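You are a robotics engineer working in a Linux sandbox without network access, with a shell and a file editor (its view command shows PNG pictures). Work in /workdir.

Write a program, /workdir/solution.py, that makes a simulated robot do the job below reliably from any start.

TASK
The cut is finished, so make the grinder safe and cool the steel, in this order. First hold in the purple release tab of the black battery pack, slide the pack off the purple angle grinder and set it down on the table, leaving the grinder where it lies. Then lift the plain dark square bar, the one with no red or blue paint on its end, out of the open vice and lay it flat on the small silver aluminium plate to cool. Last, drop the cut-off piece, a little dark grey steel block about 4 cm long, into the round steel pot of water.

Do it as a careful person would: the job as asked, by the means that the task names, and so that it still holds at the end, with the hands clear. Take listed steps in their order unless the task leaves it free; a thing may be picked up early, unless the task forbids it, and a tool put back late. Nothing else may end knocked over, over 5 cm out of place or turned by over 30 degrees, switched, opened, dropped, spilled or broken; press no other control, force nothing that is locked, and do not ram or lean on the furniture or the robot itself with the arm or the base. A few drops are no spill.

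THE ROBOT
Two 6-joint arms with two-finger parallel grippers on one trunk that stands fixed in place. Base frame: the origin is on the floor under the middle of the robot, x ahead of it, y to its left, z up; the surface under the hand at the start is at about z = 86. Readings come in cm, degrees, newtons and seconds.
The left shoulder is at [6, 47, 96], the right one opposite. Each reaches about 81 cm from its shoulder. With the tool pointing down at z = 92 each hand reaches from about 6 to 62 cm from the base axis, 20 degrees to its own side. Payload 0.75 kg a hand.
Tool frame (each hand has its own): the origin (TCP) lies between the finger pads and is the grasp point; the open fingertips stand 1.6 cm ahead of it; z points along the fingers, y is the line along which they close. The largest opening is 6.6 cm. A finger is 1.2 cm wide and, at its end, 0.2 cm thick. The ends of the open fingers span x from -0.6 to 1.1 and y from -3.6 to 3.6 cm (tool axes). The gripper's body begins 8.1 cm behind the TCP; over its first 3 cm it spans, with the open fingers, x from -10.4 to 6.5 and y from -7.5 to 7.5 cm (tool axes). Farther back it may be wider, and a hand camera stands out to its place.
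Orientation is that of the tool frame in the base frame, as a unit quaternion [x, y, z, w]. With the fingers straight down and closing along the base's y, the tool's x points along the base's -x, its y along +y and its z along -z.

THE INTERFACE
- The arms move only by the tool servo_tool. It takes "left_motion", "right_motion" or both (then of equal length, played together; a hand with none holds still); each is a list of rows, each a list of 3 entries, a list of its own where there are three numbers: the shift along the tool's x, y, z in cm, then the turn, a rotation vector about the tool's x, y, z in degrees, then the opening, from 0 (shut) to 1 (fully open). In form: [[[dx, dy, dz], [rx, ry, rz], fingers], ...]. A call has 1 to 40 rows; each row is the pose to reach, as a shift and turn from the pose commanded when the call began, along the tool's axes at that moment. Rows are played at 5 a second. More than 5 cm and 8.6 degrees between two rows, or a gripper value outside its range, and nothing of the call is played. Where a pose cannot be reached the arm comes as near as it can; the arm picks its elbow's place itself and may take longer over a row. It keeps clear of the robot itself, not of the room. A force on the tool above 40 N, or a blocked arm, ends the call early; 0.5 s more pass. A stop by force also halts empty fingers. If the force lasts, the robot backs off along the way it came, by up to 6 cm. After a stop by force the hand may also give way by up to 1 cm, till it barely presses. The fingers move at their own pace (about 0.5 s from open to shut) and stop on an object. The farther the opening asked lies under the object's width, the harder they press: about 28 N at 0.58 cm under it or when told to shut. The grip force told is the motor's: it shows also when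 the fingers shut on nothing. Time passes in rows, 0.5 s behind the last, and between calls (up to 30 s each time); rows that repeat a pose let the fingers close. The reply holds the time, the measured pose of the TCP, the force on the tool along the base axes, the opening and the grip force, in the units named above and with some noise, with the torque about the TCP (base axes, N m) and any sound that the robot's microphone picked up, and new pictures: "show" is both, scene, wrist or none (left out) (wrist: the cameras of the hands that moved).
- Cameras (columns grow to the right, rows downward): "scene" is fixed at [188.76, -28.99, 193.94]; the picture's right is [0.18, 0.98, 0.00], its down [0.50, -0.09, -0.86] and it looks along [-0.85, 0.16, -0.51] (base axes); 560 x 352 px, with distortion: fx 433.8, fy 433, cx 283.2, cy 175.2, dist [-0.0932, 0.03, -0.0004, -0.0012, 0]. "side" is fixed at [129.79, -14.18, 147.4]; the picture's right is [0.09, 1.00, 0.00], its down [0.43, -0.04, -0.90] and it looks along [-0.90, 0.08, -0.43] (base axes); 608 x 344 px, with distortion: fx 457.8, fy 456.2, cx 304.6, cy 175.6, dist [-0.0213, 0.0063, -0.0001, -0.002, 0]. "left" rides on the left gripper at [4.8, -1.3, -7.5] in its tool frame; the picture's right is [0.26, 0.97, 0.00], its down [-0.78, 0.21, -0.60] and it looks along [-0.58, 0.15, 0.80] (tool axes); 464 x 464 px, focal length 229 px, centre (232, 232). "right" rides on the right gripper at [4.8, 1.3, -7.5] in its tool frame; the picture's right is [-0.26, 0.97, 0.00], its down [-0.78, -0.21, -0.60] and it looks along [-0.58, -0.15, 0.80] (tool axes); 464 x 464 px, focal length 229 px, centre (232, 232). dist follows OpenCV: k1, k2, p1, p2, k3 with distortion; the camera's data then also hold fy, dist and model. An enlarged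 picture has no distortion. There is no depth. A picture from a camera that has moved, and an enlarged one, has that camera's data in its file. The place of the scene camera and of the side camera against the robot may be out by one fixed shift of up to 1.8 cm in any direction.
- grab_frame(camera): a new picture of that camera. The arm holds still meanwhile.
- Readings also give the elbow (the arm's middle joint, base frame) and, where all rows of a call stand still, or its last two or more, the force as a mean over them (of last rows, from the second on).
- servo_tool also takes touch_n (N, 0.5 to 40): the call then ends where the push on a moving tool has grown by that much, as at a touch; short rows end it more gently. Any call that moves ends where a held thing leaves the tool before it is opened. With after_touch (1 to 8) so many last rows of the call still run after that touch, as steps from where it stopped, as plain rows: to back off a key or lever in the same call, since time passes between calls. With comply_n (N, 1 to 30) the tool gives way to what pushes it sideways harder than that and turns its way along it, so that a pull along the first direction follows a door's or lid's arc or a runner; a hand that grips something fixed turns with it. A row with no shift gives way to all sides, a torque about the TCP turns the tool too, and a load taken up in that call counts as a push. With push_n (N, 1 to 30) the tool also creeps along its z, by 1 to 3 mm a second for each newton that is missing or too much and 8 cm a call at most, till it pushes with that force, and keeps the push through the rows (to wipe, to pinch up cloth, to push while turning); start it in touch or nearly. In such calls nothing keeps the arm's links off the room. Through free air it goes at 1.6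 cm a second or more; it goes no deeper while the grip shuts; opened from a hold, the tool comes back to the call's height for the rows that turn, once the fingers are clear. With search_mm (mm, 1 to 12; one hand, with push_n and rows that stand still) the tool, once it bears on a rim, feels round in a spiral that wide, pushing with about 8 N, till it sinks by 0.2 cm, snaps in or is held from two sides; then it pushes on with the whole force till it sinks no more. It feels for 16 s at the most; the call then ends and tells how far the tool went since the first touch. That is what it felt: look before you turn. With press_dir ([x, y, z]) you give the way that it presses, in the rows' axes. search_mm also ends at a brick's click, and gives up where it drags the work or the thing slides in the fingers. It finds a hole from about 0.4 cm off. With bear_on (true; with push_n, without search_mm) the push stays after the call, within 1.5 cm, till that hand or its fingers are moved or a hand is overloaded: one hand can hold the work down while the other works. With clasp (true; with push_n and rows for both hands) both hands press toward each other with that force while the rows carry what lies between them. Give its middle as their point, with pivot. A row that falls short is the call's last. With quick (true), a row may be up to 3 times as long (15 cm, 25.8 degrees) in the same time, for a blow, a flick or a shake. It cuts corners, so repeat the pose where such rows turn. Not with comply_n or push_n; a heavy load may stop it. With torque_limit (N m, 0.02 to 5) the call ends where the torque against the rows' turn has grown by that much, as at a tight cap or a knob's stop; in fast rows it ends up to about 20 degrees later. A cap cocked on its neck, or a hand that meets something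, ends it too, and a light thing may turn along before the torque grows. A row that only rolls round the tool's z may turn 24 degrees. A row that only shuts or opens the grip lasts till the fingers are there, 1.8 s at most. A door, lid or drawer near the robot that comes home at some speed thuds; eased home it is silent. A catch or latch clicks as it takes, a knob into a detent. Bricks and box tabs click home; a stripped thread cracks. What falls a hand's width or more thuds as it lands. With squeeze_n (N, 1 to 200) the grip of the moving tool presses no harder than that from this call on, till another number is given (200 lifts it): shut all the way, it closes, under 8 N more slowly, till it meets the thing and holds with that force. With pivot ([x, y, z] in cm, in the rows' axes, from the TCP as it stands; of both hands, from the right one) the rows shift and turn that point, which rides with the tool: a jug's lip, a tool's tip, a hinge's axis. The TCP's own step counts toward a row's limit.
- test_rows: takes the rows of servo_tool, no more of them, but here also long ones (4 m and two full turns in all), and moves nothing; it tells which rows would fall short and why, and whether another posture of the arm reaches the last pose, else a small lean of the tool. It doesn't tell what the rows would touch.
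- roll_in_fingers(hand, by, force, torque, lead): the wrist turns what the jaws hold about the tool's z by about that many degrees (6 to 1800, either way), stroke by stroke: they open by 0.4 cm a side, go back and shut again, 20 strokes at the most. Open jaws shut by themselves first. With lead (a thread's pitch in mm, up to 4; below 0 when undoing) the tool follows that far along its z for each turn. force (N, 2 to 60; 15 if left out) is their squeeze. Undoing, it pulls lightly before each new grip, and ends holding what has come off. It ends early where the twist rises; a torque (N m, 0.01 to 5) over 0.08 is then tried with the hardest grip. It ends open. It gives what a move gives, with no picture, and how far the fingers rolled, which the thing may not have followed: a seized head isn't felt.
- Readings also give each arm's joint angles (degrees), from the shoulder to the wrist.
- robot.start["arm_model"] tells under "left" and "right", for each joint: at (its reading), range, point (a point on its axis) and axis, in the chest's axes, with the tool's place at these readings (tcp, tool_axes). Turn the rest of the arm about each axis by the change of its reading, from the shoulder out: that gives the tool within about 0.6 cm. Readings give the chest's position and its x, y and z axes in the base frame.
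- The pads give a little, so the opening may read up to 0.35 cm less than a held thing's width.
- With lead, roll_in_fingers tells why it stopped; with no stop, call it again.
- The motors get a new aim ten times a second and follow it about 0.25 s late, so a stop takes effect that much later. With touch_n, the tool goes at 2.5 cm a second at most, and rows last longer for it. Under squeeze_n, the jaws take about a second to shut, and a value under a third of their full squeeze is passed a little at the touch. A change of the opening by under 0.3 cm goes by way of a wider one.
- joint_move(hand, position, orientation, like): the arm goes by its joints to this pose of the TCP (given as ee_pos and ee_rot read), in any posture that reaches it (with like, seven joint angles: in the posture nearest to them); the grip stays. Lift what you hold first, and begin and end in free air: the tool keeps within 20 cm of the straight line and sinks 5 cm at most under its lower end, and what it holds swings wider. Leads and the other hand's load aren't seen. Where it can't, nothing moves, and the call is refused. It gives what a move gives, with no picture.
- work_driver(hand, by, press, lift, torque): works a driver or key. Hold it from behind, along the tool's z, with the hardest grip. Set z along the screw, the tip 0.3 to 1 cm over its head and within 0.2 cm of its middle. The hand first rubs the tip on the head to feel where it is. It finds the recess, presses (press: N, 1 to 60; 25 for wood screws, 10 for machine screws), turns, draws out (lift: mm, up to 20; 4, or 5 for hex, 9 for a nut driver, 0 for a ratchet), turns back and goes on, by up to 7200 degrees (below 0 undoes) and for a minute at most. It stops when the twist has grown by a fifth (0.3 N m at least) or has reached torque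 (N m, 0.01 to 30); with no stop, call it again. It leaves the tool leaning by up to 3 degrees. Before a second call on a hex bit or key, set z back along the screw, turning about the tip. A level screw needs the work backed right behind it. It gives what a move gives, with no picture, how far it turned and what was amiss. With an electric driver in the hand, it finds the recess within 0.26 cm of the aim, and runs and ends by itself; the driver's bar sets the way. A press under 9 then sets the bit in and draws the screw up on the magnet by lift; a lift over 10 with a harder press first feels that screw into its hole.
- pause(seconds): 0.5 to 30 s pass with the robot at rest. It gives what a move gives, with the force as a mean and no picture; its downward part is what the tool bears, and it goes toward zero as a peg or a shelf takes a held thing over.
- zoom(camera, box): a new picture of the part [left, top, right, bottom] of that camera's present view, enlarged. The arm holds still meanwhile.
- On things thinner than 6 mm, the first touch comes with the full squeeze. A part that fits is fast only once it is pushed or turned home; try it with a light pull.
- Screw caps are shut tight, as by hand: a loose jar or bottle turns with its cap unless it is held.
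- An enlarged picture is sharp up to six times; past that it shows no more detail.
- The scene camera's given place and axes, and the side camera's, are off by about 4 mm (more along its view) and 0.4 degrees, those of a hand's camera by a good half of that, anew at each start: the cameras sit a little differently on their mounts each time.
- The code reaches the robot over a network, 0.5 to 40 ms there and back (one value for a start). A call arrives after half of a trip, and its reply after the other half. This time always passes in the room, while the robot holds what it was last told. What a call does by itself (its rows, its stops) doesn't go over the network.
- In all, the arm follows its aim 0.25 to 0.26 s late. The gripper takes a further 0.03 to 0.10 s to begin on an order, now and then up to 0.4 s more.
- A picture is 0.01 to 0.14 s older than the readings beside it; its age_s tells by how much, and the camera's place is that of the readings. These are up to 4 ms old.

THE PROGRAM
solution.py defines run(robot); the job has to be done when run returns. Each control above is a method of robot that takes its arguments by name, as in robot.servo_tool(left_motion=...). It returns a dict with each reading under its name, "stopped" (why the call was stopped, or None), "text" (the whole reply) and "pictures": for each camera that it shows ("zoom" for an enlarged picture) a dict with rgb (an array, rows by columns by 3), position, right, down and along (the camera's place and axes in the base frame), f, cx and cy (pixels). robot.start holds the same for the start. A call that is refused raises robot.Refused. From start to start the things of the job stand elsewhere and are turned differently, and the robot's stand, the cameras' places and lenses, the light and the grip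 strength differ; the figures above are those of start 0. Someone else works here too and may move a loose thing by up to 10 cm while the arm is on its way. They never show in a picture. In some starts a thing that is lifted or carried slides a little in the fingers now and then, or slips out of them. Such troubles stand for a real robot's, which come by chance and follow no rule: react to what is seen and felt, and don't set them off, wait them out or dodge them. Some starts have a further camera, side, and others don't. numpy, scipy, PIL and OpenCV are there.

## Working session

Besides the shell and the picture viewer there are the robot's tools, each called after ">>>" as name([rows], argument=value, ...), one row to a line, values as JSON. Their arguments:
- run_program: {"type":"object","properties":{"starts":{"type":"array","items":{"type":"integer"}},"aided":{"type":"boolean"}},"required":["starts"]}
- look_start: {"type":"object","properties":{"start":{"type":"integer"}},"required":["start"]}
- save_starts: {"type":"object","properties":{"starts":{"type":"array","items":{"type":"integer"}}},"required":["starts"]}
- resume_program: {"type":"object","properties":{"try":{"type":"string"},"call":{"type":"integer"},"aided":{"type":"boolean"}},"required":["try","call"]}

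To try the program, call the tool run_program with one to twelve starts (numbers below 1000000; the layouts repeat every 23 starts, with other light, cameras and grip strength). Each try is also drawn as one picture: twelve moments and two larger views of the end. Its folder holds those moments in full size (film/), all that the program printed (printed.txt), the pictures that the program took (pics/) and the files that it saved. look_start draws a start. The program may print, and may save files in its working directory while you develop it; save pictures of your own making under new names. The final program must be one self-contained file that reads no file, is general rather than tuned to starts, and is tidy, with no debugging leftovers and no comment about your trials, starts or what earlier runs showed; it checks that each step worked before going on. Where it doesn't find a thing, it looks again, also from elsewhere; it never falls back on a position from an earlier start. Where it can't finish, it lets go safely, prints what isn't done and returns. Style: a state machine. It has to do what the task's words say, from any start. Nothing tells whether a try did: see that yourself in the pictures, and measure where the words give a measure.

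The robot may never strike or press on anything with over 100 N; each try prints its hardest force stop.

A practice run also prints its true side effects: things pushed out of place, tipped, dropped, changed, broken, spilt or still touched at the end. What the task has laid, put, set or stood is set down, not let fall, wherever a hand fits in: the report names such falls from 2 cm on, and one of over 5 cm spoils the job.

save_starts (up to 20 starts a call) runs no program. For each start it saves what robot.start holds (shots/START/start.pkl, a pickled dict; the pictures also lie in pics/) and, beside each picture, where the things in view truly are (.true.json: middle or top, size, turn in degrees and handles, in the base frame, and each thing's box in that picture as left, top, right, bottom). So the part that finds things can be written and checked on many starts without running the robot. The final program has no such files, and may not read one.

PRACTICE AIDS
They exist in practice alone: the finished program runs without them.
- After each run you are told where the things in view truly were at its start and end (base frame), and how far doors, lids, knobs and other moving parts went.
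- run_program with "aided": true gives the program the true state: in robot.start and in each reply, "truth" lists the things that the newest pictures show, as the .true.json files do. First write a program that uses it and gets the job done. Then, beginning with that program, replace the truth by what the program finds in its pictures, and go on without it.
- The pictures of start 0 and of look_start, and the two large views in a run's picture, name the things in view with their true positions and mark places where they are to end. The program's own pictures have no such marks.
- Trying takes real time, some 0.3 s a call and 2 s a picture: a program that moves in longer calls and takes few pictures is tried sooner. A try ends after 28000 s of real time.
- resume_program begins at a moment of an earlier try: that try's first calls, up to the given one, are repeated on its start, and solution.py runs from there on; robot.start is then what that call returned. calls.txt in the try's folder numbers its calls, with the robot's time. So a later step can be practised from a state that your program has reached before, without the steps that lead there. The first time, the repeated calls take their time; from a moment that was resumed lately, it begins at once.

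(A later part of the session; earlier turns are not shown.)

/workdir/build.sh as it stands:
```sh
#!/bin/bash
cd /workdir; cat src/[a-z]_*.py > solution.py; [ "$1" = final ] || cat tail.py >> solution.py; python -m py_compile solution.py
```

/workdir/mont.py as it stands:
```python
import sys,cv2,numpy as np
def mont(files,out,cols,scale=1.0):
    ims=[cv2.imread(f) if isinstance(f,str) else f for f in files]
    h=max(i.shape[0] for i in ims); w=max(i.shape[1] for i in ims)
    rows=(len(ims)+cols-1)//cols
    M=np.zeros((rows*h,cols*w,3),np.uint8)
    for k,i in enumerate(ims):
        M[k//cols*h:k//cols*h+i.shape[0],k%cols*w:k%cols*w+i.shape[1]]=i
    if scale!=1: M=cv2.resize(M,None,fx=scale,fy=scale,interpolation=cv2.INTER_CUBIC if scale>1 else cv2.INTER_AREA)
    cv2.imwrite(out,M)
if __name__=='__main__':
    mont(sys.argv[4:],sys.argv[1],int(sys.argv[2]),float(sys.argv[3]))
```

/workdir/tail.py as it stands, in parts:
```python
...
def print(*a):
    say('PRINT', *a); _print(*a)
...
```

View /workdir/v/m.png

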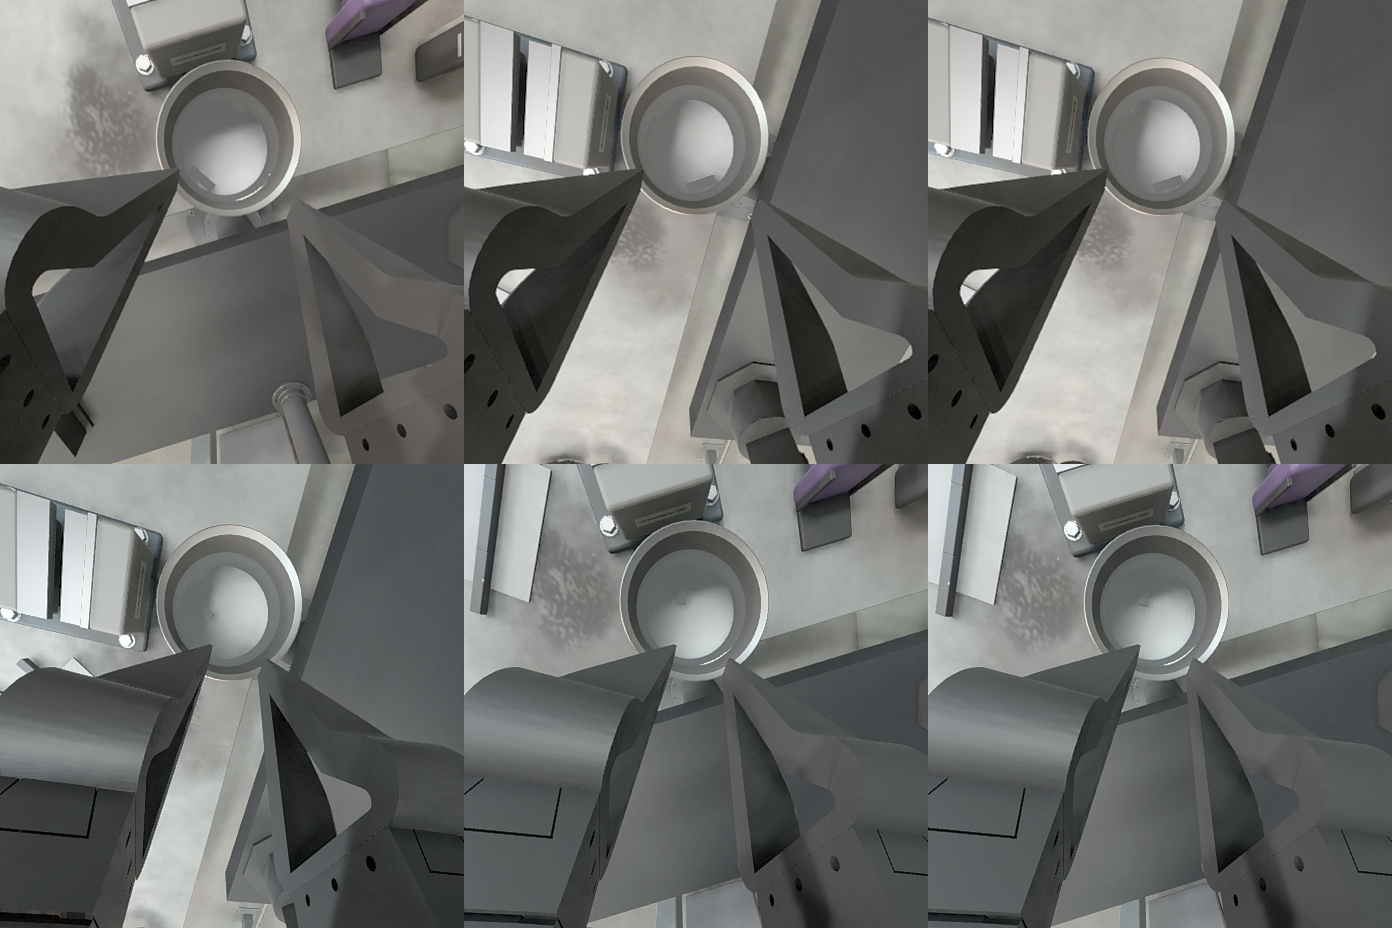

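```bash
cd /workdir && ./build.sh final && wc solution.py && grep -n 'open(\|import\|truth\|print(' solution.py && grep -n '#' solution.py | grep -v -- '----' | cut -c1-150 && md5sum solution.py
```

```text
 1617  9904 80016 solution.py
6:from collections import Counter, namedtuple
7:from functools import lru_cache, partial
8:from itertools import islice, product
9:from operator import itemgetter
11:import cv2
12:import numpy as np
13:from scipy.spatial.transform import Rotation
1323:                print(f"{state.__name__}: {trouble}")
1327:            print("Not done:", step)
1518:            print("The pack is off the grinder, but is not seen on the table")
1580:            print("The piece was let go inside the pot, but does not show under the water")
83:    # For each of the twelve edges: its direction, and the normals of the two faces that meet there.
179:FLOORS = {"grinder": 0.85, "vice": 8.5, "plate": 0.4}       # how high these bear what lies on them
180:PACK_SEAT = Pose((-14.0, 0, FLOORS["grinder"]))       # the pack on its rails, in the grinder's frame
182:FULCRUM = vec(2.7, 0, 7.57)                           # the top of the grinder's foot, in the seated pack's frame
184:# What a thing may lie on (None is the table) and how, the likeliest first.
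193:# `period` is the turn after which a thing looks the same; `step` is the grid on which it is sought;
194:# `proof` is the share of its edges that pictures must bear out for it to count as found.
263:# Points on the edges of things, each with the stretch of edge that it stands for.
446:TIPS = 1.6                    # how far the fingertips stand ahead of the TCP
448:EYE = vec(4.8, 0, -7.5)       # about where the hand camera is, in the tool's frame
490:        self.offset = np.zeros(6)         # true joint angles less the readings
491:        self.opening = WIDEST             # what the fingers are told
492:        self.load = None                  # the held thing's name, and its pose in the tool's frame
640:        self.anchors = {}                 # the poses of the things that are known, as they were found
641:        self.traces = {}                  # the last places of those that are no longer known
655:        for arm in arms.values():         # the readings are off by degrees, but only by millimetres at the fingers
890:HOVER = 7.0       # how far short of its goal the hand stops for a last look
893:# `hold` is the tool's pose in the frame of the thing; `span` is the thing's width between the fingers.
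1077:    STRAY = 13.0      # how far round its last place a thing is sought first
1304:        self.grip = None          # the grip in use
1305:        self.failed = []          # the tool's poses for the grips that were begun since the last good one
1306:        self.refuge = None        # the pose at which the load can safely be left
1307:        self.resume = None        # the state that goes on with that load
1308:        self.heading = None       # which way round the hand takes the pack
1309:        self.spot = None          # where the pack is to stand
1311:        self.released = None      # where the piece was let go
1322:            except Exception as trouble:          # whatever it is, the hand must not be left with its load
51b3ddde49b6e8892116c0e0ea9db0f7  solution.py
```

>>> run_program(starts=[200,201,202,203,204,205,206,207,208,209])

```text
start 200: the program ran to its end; ended at 302 s after 149 calls; force stops 0; side effects: none; picture: runs/043_start200/film.png
truly, at the start (base frame, cm): angle grinder middle [52.4, -19.7, 90.8], turned 0.0 degrees; square steel bar middle [47.6, 7.5, 95.1], turned 90.0 degrees; aluminium coupon middle [45.1, 37.1, 86.2], turned -103.0 degrees; steel sample middle [29.2, 22.2, 86.6], turned -120.0 degrees; quench pot middle [33.0, 5.0, 92.5], turned 90.0 degrees; battery release tab middle [35.5, -15.5, 96.2], turned to -0.0 degrees (shut 0.0, open 14.0); battery pack middle [38.3, -15.5, 92.1], turned 0.0 degrees; vice jaw middle [54.0, 5.0, 92.5], slid to 3.0 (shut 0.0, open 3.2)
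truly, at the end (base frame, cm): angle grinder middle [52.7, -19.7, 90.8], turned 0.0 degrees; square steel bar middle [44.7, 36.9, 87.0], turned 78.0 degrees; aluminium coupon middle [44.7, 37.0, 86.2], turned -101.0 degrees; steel sample middle [33.1, 4.9, 87.0], turned -153.0 degrees; quench pot middle [33.0, 5.0, 92.5], turned 90.0 degrees; battery release tab middle [36.4, -28.5, 95.3], turned to -0.0 degrees (shut 0.0, open 14.0); battery pack middle [39.1, -28.5, 91.2], turned 0.0 degrees; ear defenders middle [40.0, 75.0, 90.1], turned 90.0 degrees
truly, parts that move: battery release tab turns from 0 (shut) to 14 (open) degrees: -0 at the start, -0 to 14 on the way, -0 at the end; vice jaw slides from 0 (shut) to 32 (open) mm: 30 at the start, 30 to 30 on the way, 30 at the end; grinder switch slides from 0 (shut) to 12 (open) mm: 0 at the start, 0 to 0 on the way, 0 at the end; cut-off disc turns from 0 (shut) to 360 (open) degrees: 0 at the start, 0 to 0 on the way, -0 at the end; vice screw handle turns from 0 (shut) to 2880 (open) degrees: 2700 at the start, 2700 to 2700 on the way, 2700 at the end

start 201: the program ran to its end; ended at 267 s after 130 calls; force stops 0; side effects: none; picture: runs/043_start201/film.png
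truly, at the start (base frame, cm): angle grinder middle [52.4, -34.7, 90.8], turned 0.0 degrees; square steel bar middle [47.6, -7.5, 95.1], turned 90.0 degrees; aluminium coupon middle [43.4, 26.2, 86.2], turned -173.0 degrees; steel sample middle [35.3, 11.2, 86.6], turned 116.0 degrees; quench pot middle [33.0, -10.0, 92.5], turned 90.0 degrees; battery release tab middle [35.5, -30.5, 96.2], turned to -0.0 degrees (shut 0.0, open 14.0); battery pack middle [38.3, -30.5, 92.1], turned 0.0 degrees; ear defenders middle [40.0, 60.0, 90.1], turned 90.0 degrees; vice jaw middle [54.0, -10.0, 92.5], slid to 3.0 (shut 0.0, open 3.2); cut-off disc middle [65.4, -30.5, 94.3], turned to 0.0 degrees (shut 0.0, open 360.0); vice screw handle middle [65.0, -10.0, 91.6], turned to 2700.0 degrees (shut 0.0, open 2880.0)
truly, at the end (base frame, cm): angle grinder middle [52.8, -34.6, 90.8], turned 0.0 degrees; square steel bar middle [43.7, 26.3, 87.0], turned -175.0 degrees; aluminium coupon middle [43.6, 26.7, 86.2], turned -175.0 degrees; steel sample middle [34.5, -12.6, 87.0], turned 126.0 degrees; quench pot middle [33.0, -10.0, 92.5], turned 90.0 degrees; battery release tab middle [32.6, -42.4, 95.3], turned to -0.0 degrees (shut 0.0, open 14.0); battery pack middle [35.4, -42.4, 91.2], turned 0.0 degrees; ear defenders middle [40.0, 60.0, 90.1], turned 90.0 degrees
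truly, parts that move: battery release tab turns from 0 (shut) to 14 (open) degrees: -0 at the start, -0 to 14 on the way, -0 at the end; vice jaw slides from 0 (shut) to 32 (open) mm: 30 at the start, 30 to 30 on the way, 30 at the end; cut-off disc turns from 0 (shut) to 360 (open) degrees: 0 at the start, 0 to 0 on the way, -0 at the end; vice screw handle turns from 0 (shut) to 2880 (open) degrees: 2700 at the start, 2700 to 2700 on the way, 2700 at the end; grinder switch slides from 0 (shut) to 12 (open) mm: 0 at the start, 0 to 0 on the way, 0 at the end

start 202: the program ran to its end; ended at 266 s after 129 calls; force stops 0; side effects: none; picture: runs/043_start202/film.png
truly, at the start (base frame, cm): angle grinder middle [52.4, -34.7, 90.8], turned 0.0 degrees; square steel bar middle [47.6, -7.5, 95.1], turned 90.0 degrees; aluminium coupon middle [49.4, 27.5, 86.2], turned -165.0 degrees; steel sample middle [34.0, 12.5, 86.6], turned -51.0 degrees; quench pot middle [33.0, -10.0, 92.5], turned 90.0 degrees; battery release tab middle [35.5, -30.5, 96.2], turned to -0.0 degrees (shut 0.0, open 14.0); battery pack middle [38.3, -30.5, 92.1], turned 0.0 degrees; ear defenders middle [40.0, 60.0, 90.1], turned 90.0 degrees; vice jaw middle [54.0, -10.0, 92.5], slid to 3.0 (shut 0.0, open 3.2)
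truly, at the end (base frame, cm): angle grinder middle [52.9, -34.6, 90.8], turned 0.0 degrees; square steel bar middle [49.9, 27.6, 87.0], turned -167.0 degrees; aluminium coupon middle [49.6, 27.8, 86.2], turned -166.0 degrees; steel sample middle [35.2, -11.6, 87.0], turned -14.0 degrees; quench pot middle [33.0, -10.0, 92.5], turned 90.0 degrees; battery release tab middle [36.0, -42.4, 95.3], turned to -0.0 degrees (shut 0.0, open 14.0); battery pack middle [38.8, -42.4, 91.2], turned 1.0 degrees; ear defenders middle [40.0, 60.0, 90.1], turned 90.0 degrees; grinder switch middle [55.1, -33.8, 89.6], slid to 0.0 (shut 0.0, open 1.2)
truly, parts that move: battery release tab turns from 0 (shut) to 14 (open) degrees: -0 at the start, -0 to 14 on the way, -0 at the end; vice jaw slides from 0 (shut) to 32 (open) mm: 30 at the start, 30 to 30 on the way, 30 at the end; grinder switch slides from 0 (shut) to 12 (open) mm: 0 at the start, 0 to 0 on the way, 0 at the end; cut-off disc turns from 0 (shut) to 360 (open) degrees: 0 at the start, 0 to 0 on the way, 0 at the end; vice screw handle turns from 0 (shut) to 2880 (open) degrees: 2700 at the start, 2700 to 2700 on the way, 2700 at the end

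start 203: the program ran to its end; ended at 286 s after 134 calls; force stops 0; side effects: none; picture: runs/043_start203/film.png
truly, at the start (base frame, cm): angle grinder middle [57.4, -29.7, 90.8], turned 0.0 degrees; square steel bar middle [52.6, -2.5, 95.1], turned 90.0 degrees; aluminium coupon middle [59.6, 20.8, 86.2], turned 173.0 degrees; steel sample middle [49.1, 9.5, 86.6], turned -138.0 degrees; quench pot middle [38.0, -5.0, 92.5], turned 90.0 degrees; battery release tab middle [40.5, -25.5, 96.2], turned to -0.0 degrees (shut 0.0, open 14.0); battery pack middle [43.3, -25.5, 92.1], turned 0.0 degrees; ear defenders middle [45.0, 65.0, 90.1], turned 90.0 degrees; vice jaw middle [59.0, -5.0, 92.5], slid to 3.0 (shut 0.0, open 3.2)
truly, at the end (base frame, cm): angle grinder middle [58.0, -29.6, 90.8], turned 0.0 degrees; square steel bar middle [59.8, 20.7, 87.0], turned 173.0 degrees; aluminium coupon middle [59.8, 20.7, 86.2], turned 173.0 degrees; steel sample middle [38.6, -4.0, 87.0], turned 139.0 degrees; quench pot middle [38.0, -5.0, 92.5], turned 90.0 degrees; battery pack middle [43.9, -37.8, 91.2], turned 0.0 degrees; ear defenders middle [45.0, 65.0, 90.1], turned 90.0 degrees
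truly, parts that move: battery release tab turns from 0 (shut) to 14 (open) degrees: -0 at the start, -0 to 14 on the way, -0 at the end; vice jaw slides from 0 (shut) to 32 (open) mm: 30 at the start, 30 to 30 on the way, 30 at the end; cut-off disc turns from 0 (shut) to 360 (open) degrees: 0 at the start, 0 to 0 on the way, -0 at the end; vice screw handle turns from 0 (shut) to 2880 (open) degrees: 2700 at the start, 2700 to 2700 on the way, 2700 at the end; grinder switch slides from 0 (shut) to 12 (open) mm: 0 at the start, 0 to 0 on the way, 0 at the end
grip_piece: the fingers shut to 0.0 cm, which is no proper grip on the piece

start 204: the program ran to its end; ended at 247 s after 127 calls; force stops 0; side effects: none; picture: runs/043_start204/film.png
truly, at the start (base frame, cm): angle grinder middle [52.4, -19.7, 90.8], turned 0.0 degrees; square steel bar middle [47.6, 7.5, 95.1], turned 90.0 degrees; aluminium coupon middle [43.6, 31.0, 86.2], turned 127.0 degrees; steel sample middle [35.4, 15.7, 86.6], turned -70.0 degrees; quench pot middle [33.0, 5.0, 92.5], turned 90.0 degrees; battery release tab middle [35.5, -15.5, 96.2], turned to -0.0 degrees (shut 0.0, open 14.0); battery pack middle [38.3, -15.5, 92.1], turned 0.0 degrees; vice jaw middle [54.0, 5.0, 92.5], slid to 3.0 (shut 0.0, open 3.2); grinder switch middle [54.6, -18.9, 89.6], slid to 0.0 (shut 0.0, open 1.2)
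truly, at the end (base frame, cm): angle grinder middle [52.9, -19.5, 90.8], turned 0.0 degrees; square steel bar middle [44.3, 30.7, 87.0], turned 127.0 degrees; aluminium coupon middle [44.0, 30.8, 86.2], turned 127.0 degrees; steel sample middle [32.3, 5.3, 87.0], turned -28.0 degrees; quench pot middle [33.0, 5.0, 92.5], turned 90.0 degrees; battery release tab middle [34.1, -27.5, 95.3], turned to -0.0 degrees (shut 0.0, open 14.0); battery pack middle [36.9, -27.4, 91.2], turned 1.0 degrees; ear defenders middle [40.0, 75.0, 90.1], turned 90.0 degrees
truly, parts that move: battery release tab turns from 0 (shut) to 14 (open) degrees: -0 at the start, -0 to 14 on the way, -0 at the end; vice jaw slides from 0 (shut) to 32 (open) mm: 30 at the start, 30 to 30 on the way, 30 at the end; grinder switch slides from 0 (shut) to 12 (open) mm: 0 at the start, 0 to 0 on the way, -0 at the end; cut-off disc turns from 0 (shut) to 360 (open) degrees: 0 at the start, 0 to 0 on the way, -0 at the end; vice screw handle turns from 0 (shut) to 2880 (open) degrees: 2700 at the start, 2700 to 2700 on the way, 2700 at the end

start 205: the program ran to its end; ended at 271 s after 128 calls; force stops 0; side effects: none; picture: runs/043_start205/film.png
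truly, at the start (base frame, cm): angle grinder middle [52.4, -34.7, 90.8], turned 0.0 degrees; square steel bar middle [47.6, -7.5, 95.1], turned 90.0 degrees; aluminium coupon middle [55.7, 25.1, 86.2], turned -6.0 degrees; steel sample middle [33.0, 0.0, 86.6], turned 162.0 degrees; quench pot middle [33.0, -10.0, 92.5], turned 90.0 degrees; battery release tab middle [35.5, -30.5, 96.2], turned to -0.0 degrees (shut 0.0, open 14.0); battery pack middle [38.3, -30.5, 92.1], turned 0.0 degrees; ear defenders middle [40.0, 60.0, 90.1], turned 90.0 degrees; vice jaw middle [54.0, -10.0, 92.5], slid to 3.0 (shut 0.0, open 3.2); cut-off disc middle [65.4, -30.5, 94.3], turned to 0.0 degrees (shut 0.0, open 360.0)
truly, at the end (base frame, cm): angle grinder middle [53.0, -34.6, 90.8], turned 0.0 degrees; square steel bar middle [56.0, 25.1, 87.0], turned -175.0 degrees; aluminium coupon middle [55.8, 25.4, 86.2], turned -8.0 degrees; steel sample middle [31.2, -8.9, 87.0], turned 168.0 degrees; quench pot middle [33.0, -10.0, 92.5], turned 90.0 degrees; battery release tab middle [33.4, -42.5, 95.3], turned to -0.0 degrees (shut 0.0, open 14.0); battery pack middle [36.2, -42.5, 91.2], turned 0.0 degrees; ear defenders middle [40.0, 60.0, 90.1], turned 90.0 degrees
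truly, parts that move: battery release tab turns from 0 (shut) to 14 (open) degrees: -0 at the start, -0 to 14 on the way, -0 at the end; vice jaw slides from 0 (shut) to 32 (open) mm: 30 at the start, 30 to 30 on the way, 30 at the end; cut-off disc turns from 0 (shut) to 360 (open) degrees: 0 at the start, 0 to 0 on the way, 0 at the end; vice screw handle turns from 0 (shut) to 2880 (open) degrees: 2700 at the start, 2700 to 2700 on the way, 2700 at the end; grinder switch slides from 0 (shut) to 12 (open) mm: 0 at the start, 0 to 0 on the way, 0 at the end

start 206: the program ran to its end; ended at 230 s after 117 calls; force stops 0; side effects: none; picture: runs/043_start206/film.png
truly, at the start (base frame, cm): angle grinder middle [52.4, -24.7, 90.8], turned 0.0 degrees; square steel bar middle [47.6, 2.5, 95.1], turned 90.0 degrees; aluminium coupon middle [60.1, 31.0, 86.2], turned 118.0 degrees; steel sample middle [32.6, 18.2, 86.6], turned -165.0 degrees; quench pot middle [33.0, 0.0, 92.5], turned 90.0 degrees; battery release tab middle [35.5, -20.5, 96.2], turned to -0.0 degrees (shut 0.0, open 14.0); battery pack middle [38.3, -20.5, 92.1], turned 0.0 degrees; ear defenders middle [40.0, 70.0, 90.1], turned 90.0 degrees; vice jaw middle [54.0, 0.0, 92.5], slid to 3.0 (shut 0.0, open 3.2)
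truly, at the end (base frame, cm): angle grinder middle [52.7, -24.6, 90.8], turned 0.0 degrees; square steel bar middle [60.2, 31.2, 87.0], turned 118.0 degrees; aluminium coupon middle [60.7, 31.2, 86.2], turned 115.0 degrees; steel sample middle [33.3, -0.1, 87.0], turned 155.0 degrees; quench pot middle [33.0, 0.0, 92.5], turned 90.0 degrees; battery release tab middle [33.2, -32.1, 95.3], turned to -0.0 degrees (shut 0.0, open 14.0); battery pack middle [36.0, -32.1, 91.2], turned 0.0 degrees; ear defenders middle [40.0, 70.0, 90.1], turned 90.0 degrees
truly, parts that move: battery release tab turns from 0 (shut) to 14 (open) degrees: -0 at the start, -0 to 14 on the way, -0 at the end; vice jaw slides from 0 (shut) to 32 (open) mm: 30 at the start, 30 to 30 on the way, 30 at the end; cut-off disc turns from 0 (shut) to 360 (open) degrees: 0 at the start, 0 to 0 on the way, -0 at the end; vice screw handle turns from 0 (shut) to 2880 (open) degrees: 2700 at the start, 2700 to 2700 on the way, 2700 at the end; grinder switch slides from 0 (shut) to 12 (open) mm: 0 at the start, 0 to 0 on the way, -0 at the end

start 207: the program ran to its end; ended at 278 s after 127 calls; force stops 0; side effects: none; picture: runs/043_start207/film.png
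truly, at the start (base frame, cm): angle grinder middle [52.4, -34.7, 90.8], turned 0.0 degrees; square steel bar middle [47.6, -7.5, 95.1], turned 90.0 degrees; aluminium coupon middle [39.6, 24.0, 86.2], turned 44.0 degrees; steel sample middle [34.1, 8.0, 86.6], turned -49.0 degrees; quench pot middle [33.0, -10.0, 92.5], turned 90.0 degrees; battery release tab middle [35.5, -30.5, 96.2], turned to -0.0 degrees (shut 0.0, open 14.0); battery pack middle [38.3, -30.5, 92.1], turned 0.0 degrees; ear defenders middle [40.0, 60.0, 90.1], turned 90.0 degrees; vice jaw middle [54.0, -10.0, 92.5], slid to 3.0 (shut 0.0, open 3.2); cut-off disc middle [65.4, -30.5, 94.3], turned to 0.0 degrees (shut 0.0, open 360.0)
truly, at the end (base frame, cm): angle grinder middle [53.0, -34.6, 90.8], turned 0.0 degrees; square steel bar middle [39.3, 24.4, 87.0], turned 46.0 degrees; aluminium coupon middle [39.2, 24.3, 86.2], turned 46.0 degrees; steel sample middle [33.5, -11.2, 87.0], turned -61.0 degrees; quench pot middle [33.0, -10.0, 92.5], turned 90.0 degrees; battery release tab middle [33.7, -43.6, 95.3], turned to -0.0 degrees (shut 0.0, open 14.0); battery pack middle [36.4, -43.6, 91.2], turned 0.0 degrees; ear defenders middle [40.0, 60.0, 90.1], turned 90.0 degrees
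truly, parts that move: battery release tab turns from 0 (shut) to 14 (open) degrees: -0 at the start, -0 to 14 on the way, -0 at the end; vice jaw slides from 0 (shut) to 32 (open) mm: 30 at the start, 30 to 30 on the way, 30 at the end; cut-off disc turns from 0 (shut) to 360 (open) degrees: 0 at the start, 0 to 0 on the way, 0 at the end; grinder switch slides from 0 (shut) to 12 (open) mm: 0 at the start, 0 to 0 on the way, 0 at the end; vice screw handle turns from 0 (shut) to 2880 (open) degrees: 2700 at the start, 2700 to 2700 on the way, 2700 at the end
grip_piece: the piece is no longer there

start 208: the program ran to its end; ended at 257 s after 117 calls; force stops 0; side effects: none; picture: runs/043_start208/film.png
truly, at the start (base frame, cm): angle grinder middle [52.4, -34.7, 90.8], turned 0.0 degrees; square steel bar middle [47.6, -7.5, 95.1], turned 90.0 degrees; aluminium coupon middle [53.0, 28.3, 86.2], turned -53.0 degrees; steel sample middle [30.8, 10.0, 86.6], turned 132.0 degrees; quench pot middle [33.0, -10.0, 92.5], turned 90.0 degrees; battery release tab middle [35.5, -30.5, 96.2], turned to -0.0 degrees (shut 0.0, open 14.0); battery pack middle [38.3, -30.5, 92.1], turned 0.0 degrees; ear defenders middle [40.0, 60.0, 90.1], turned 90.0 degrees; vice jaw middle [54.0, -10.0, 92.5], slid to 3.0 (shut 0.0, open 3.2)
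truly, at the end (base frame, cm): angle grinder middle [53.0, -34.6, 90.8], turned 0.0 degrees; square steel bar middle [53.3, 28.5, 87.0], turned 128.0 degrees; aluminium coupon middle [53.1, 28.3, 86.2], turned -53.0 degrees; steel sample middle [33.4, -10.7, 87.0], turned 130.0 degrees; quench pot middle [33.0, -10.0, 92.5], turned 90.0 degrees; battery release tab middle [36.5, -43.5, 95.3], turned to -0.0 degrees (shut 0.0, open 14.0); battery pack middle [39.3, -43.5, 91.2], turned 0.0 degrees; ear defenders middle [40.0, 60.0, 90.1], turned 90.0 degrees
truly, parts that move: battery release tab turns from 0 (shut) to 14 (open) degrees: -0 at the start, -0 to 14 on the way, -0 at the end; vice jaw slides from 0 (shut) to 32 (open) mm: 30 at the start, 30 to 30 on the way, 30 at the end; cut-off disc turns from 0 (shut) to 360 (open) degrees: 0 at the start, 0 to 0 on the way, -0 at the end; vice screw handle turns from 0 (shut) to 2880 (open) degrees: 2700 at the start, 2700 to 2700 on the way, 2700 at the end; grinder switch slides from 0 (shut) to 12 (open) mm: 0 at the start, 0 to 0 on the way, 0 at the end

start 209: the program ran to its end; ended at 253 s after 124 calls; force stops 0; side effects: none; picture: runs/043_start209/film.png
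truly, at the start (base frame, cm): angle grinder middle [52.4, -29.7, 90.8], turned 0.0 degrees; square steel bar middle [47.6, -2.5, 95.1], turned 90.0 degrees; aluminium coupon middle [42.8, 28.5, 86.2], turned -66.0 degrees; steel sample middle [39.0, 14.8, 86.6], turned 155.0 degrees; quench pot middle [33.0, -5.0, 92.5], turned 90.0 degrees; battery release tab middle [35.5, -25.5, 96.2], turned to -0.0 degrees (shut 0.0, open 14.0); battery pack middle [38.3, -25.5, 92.1], turned 0.0 degrees; ear defenders middle [40.0, 65.0, 90.1], turned 90.0 degrees; vice jaw middle [54.0, -5.0, 92.5], slid to 3.0 (shut 0.0, open 3.2); cut-off disc middle [65.4, -25.5, 94.3], turned to 0.0 degrees (shut 0.0, open 360.0)
truly, at the end (base frame, cm): angle grinder middle [52.8, -29.6, 90.8], turned 0.0 degrees; square steel bar middle [42.8, 28.5, 87.0], turned 115.0 degrees; aluminium coupon middle [43.1, 28.4, 86.2], turned -66.0 degrees; steel sample middle [34.7, -6.2, 87.0], turned 154.0 degrees; quench pot middle [33.0, -5.0, 92.5], turned 90.0 degrees; battery release tab middle [36.1, -36.8, 95.3], turned to -0.0 degrees (shut 0.0, open 14.0); battery pack middle [38.9, -36.8, 91.2], turned 0.0 degrees; ear defenders middle [40.0, 65.0, 90.1], turned 90.0 degrees
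truly, parts that move: battery release tab turns from 0 (shut) to 14 (open) degrees: -0 at the start, -0 to 14 on the way, -0 at the end; vice jaw slides from 0 (shut) to 32 (open) mm: 30 at the start, 30 to 30 on the way, 30 at the end; cut-off disc turns from 0 (shut) to 360 (open) degrees: 0 at the start, 0 to 0 on the way, -0 at the end; vice screw handle turns from 0 (shut) to 2880 (open) degrees: 2700 at the start, 2700 to 2700 on the way, 2700 at the end; grinder switch slides from 0 (shut) to 12 (open) mm: 0 at the start, 0 to 0 on the way, 0 at the end
```

View /workdir/runs/043_start203/film.png

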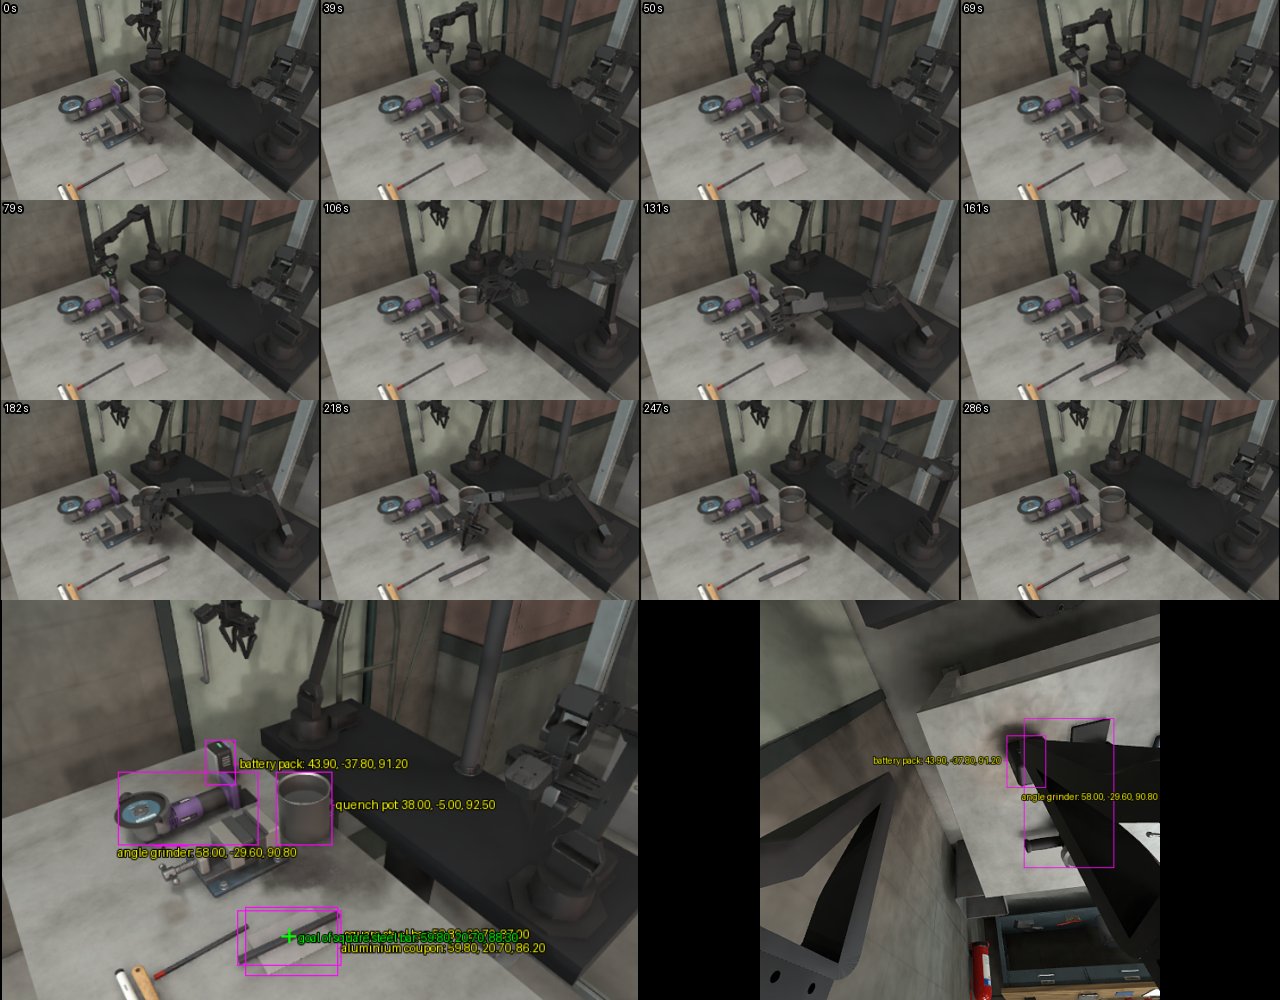

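```bash
cd /workdir && ls runs/043_start203 runs/043_start203/film; ls runs/043_start203/pics | grep png | tail -22 | tr '\n' ' '; echo; sed -n '84,122p' runs/043_start203/calls.txt | cut -c1-100 | tr '\n' ';'; echo; ls runs/043_start207/pics | grep png | tail -20 | tr '\n' ' '
```

```text
runs/043_start203:
calls.txt
film
film.png
pics
printed.txt
solution.py

runs/043_start203/film:
00_0s.png
01_39s.png
02_50s.png
03_69s.png
04_79s.png
05_106s.png
06_131s.png
07_161s.png
08_182s.png
09_218s.png
10_247s.png
11_286s.png
102_zoom.png 103_zoom.png 107_left.png 109_left.png 116_zoom.png 117_zoom.png 121_left.png 123_left.png 129_zoom.png 130_zoom.png 133_zoom.png 134_zoom.png 135_left.png 138_zoom.png 139_zoom.png 140_left.png 149_zoom.png 151_zoom.png 152_right.png 157_zoom.png 158_zoom.png 159_right.png 
84 170.3 s zoom;85 178.9 s servo_tool;86 181.7 s servo_tool;87 181.7 s grab_frame;88 184.3 s servo_tool;89 184.3 s grab_frame;90 186.2 s servo_tool;91 188.3 s servo_tool;92 190.5 s servo_tool;93 192.6 s servo_tool;94 194.9 s servo_tool;95 195.0 s zoom;96 195.3 s zoom;97 206.6 s servo_tool;98 208.5 s servo_tool;99 208.5 s grab_frame;100 210.8 s servo_tool;101 210.9 s grab_frame;102 213.5 s servo_tool;103 215.5 s servo_tool;104 217.8 s servo_tool;105 219.5 s servo_tool;106 219.6 s zoom;107 219.8 s zoom;108 227.2 s servo_tool;109 229.0 s servo_tool;110 229.0 s zoom;111 229.2 s zoom;112 229.5 s grab_frame;113 232.8 s servo_tool;114 232.8 s zoom;115 233.1 s zoom;116 233.4 s grab_frame;117 236.7 s servo_tool;118 238.6 s servo_tool;119 240.9 s servo_tool;120 247.0 s servo_tool;121 251.8 s servo_tool;122 257.7 s servo_tool;
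105_left.png 107_left.png 111_zoom.png 112_zoom.png 115_left.png 117_left.png 123_zoom.png 124_zoom.png 127_zoom.png 128_zoom.png 129_left.png 132_zoom.png 133_zoom.png 134_left.png 142_zoom.png 143_zoom.png 144_right.png 148_zoom.png 149_zoom.png 150_right.png 
```

```bash
cd /workdir && ls runs/043_start207/pics | grep left.png | tr '\n' ' '; python - <<'EOF'
import cv2,numpy as np,glob
from mont import mont
def g(r,n): return (255*(cv2.imread(f'runs/{r}/pics/{n}.png')/255.)**.6).astype('u1')
l=sorted(x.split('/')[-1][:-4] for x in glob.glob('runs/043_start207/pics/*_left.png'))
print(l)
mont([g('043_start203',n) for n in ('107_left','109_left','121_left')]+[g('043_start207',n) for n in ('105_left','107_left','115_left')],'v/m.png',3,1.0)
EOF
```

```text
000_left.png 065_left.png 069_left.png 071_left.png 088_left.png 092_left.png 105_left.png 107_left.png 115_left.png 117_left.png 129_left.png 134_left.png ['000_left', '065_left', '069_left', '071_left', '088_left', '092_left', '105_left', '107_left', '115_left', '117_left', '129_left', '134_left']
```

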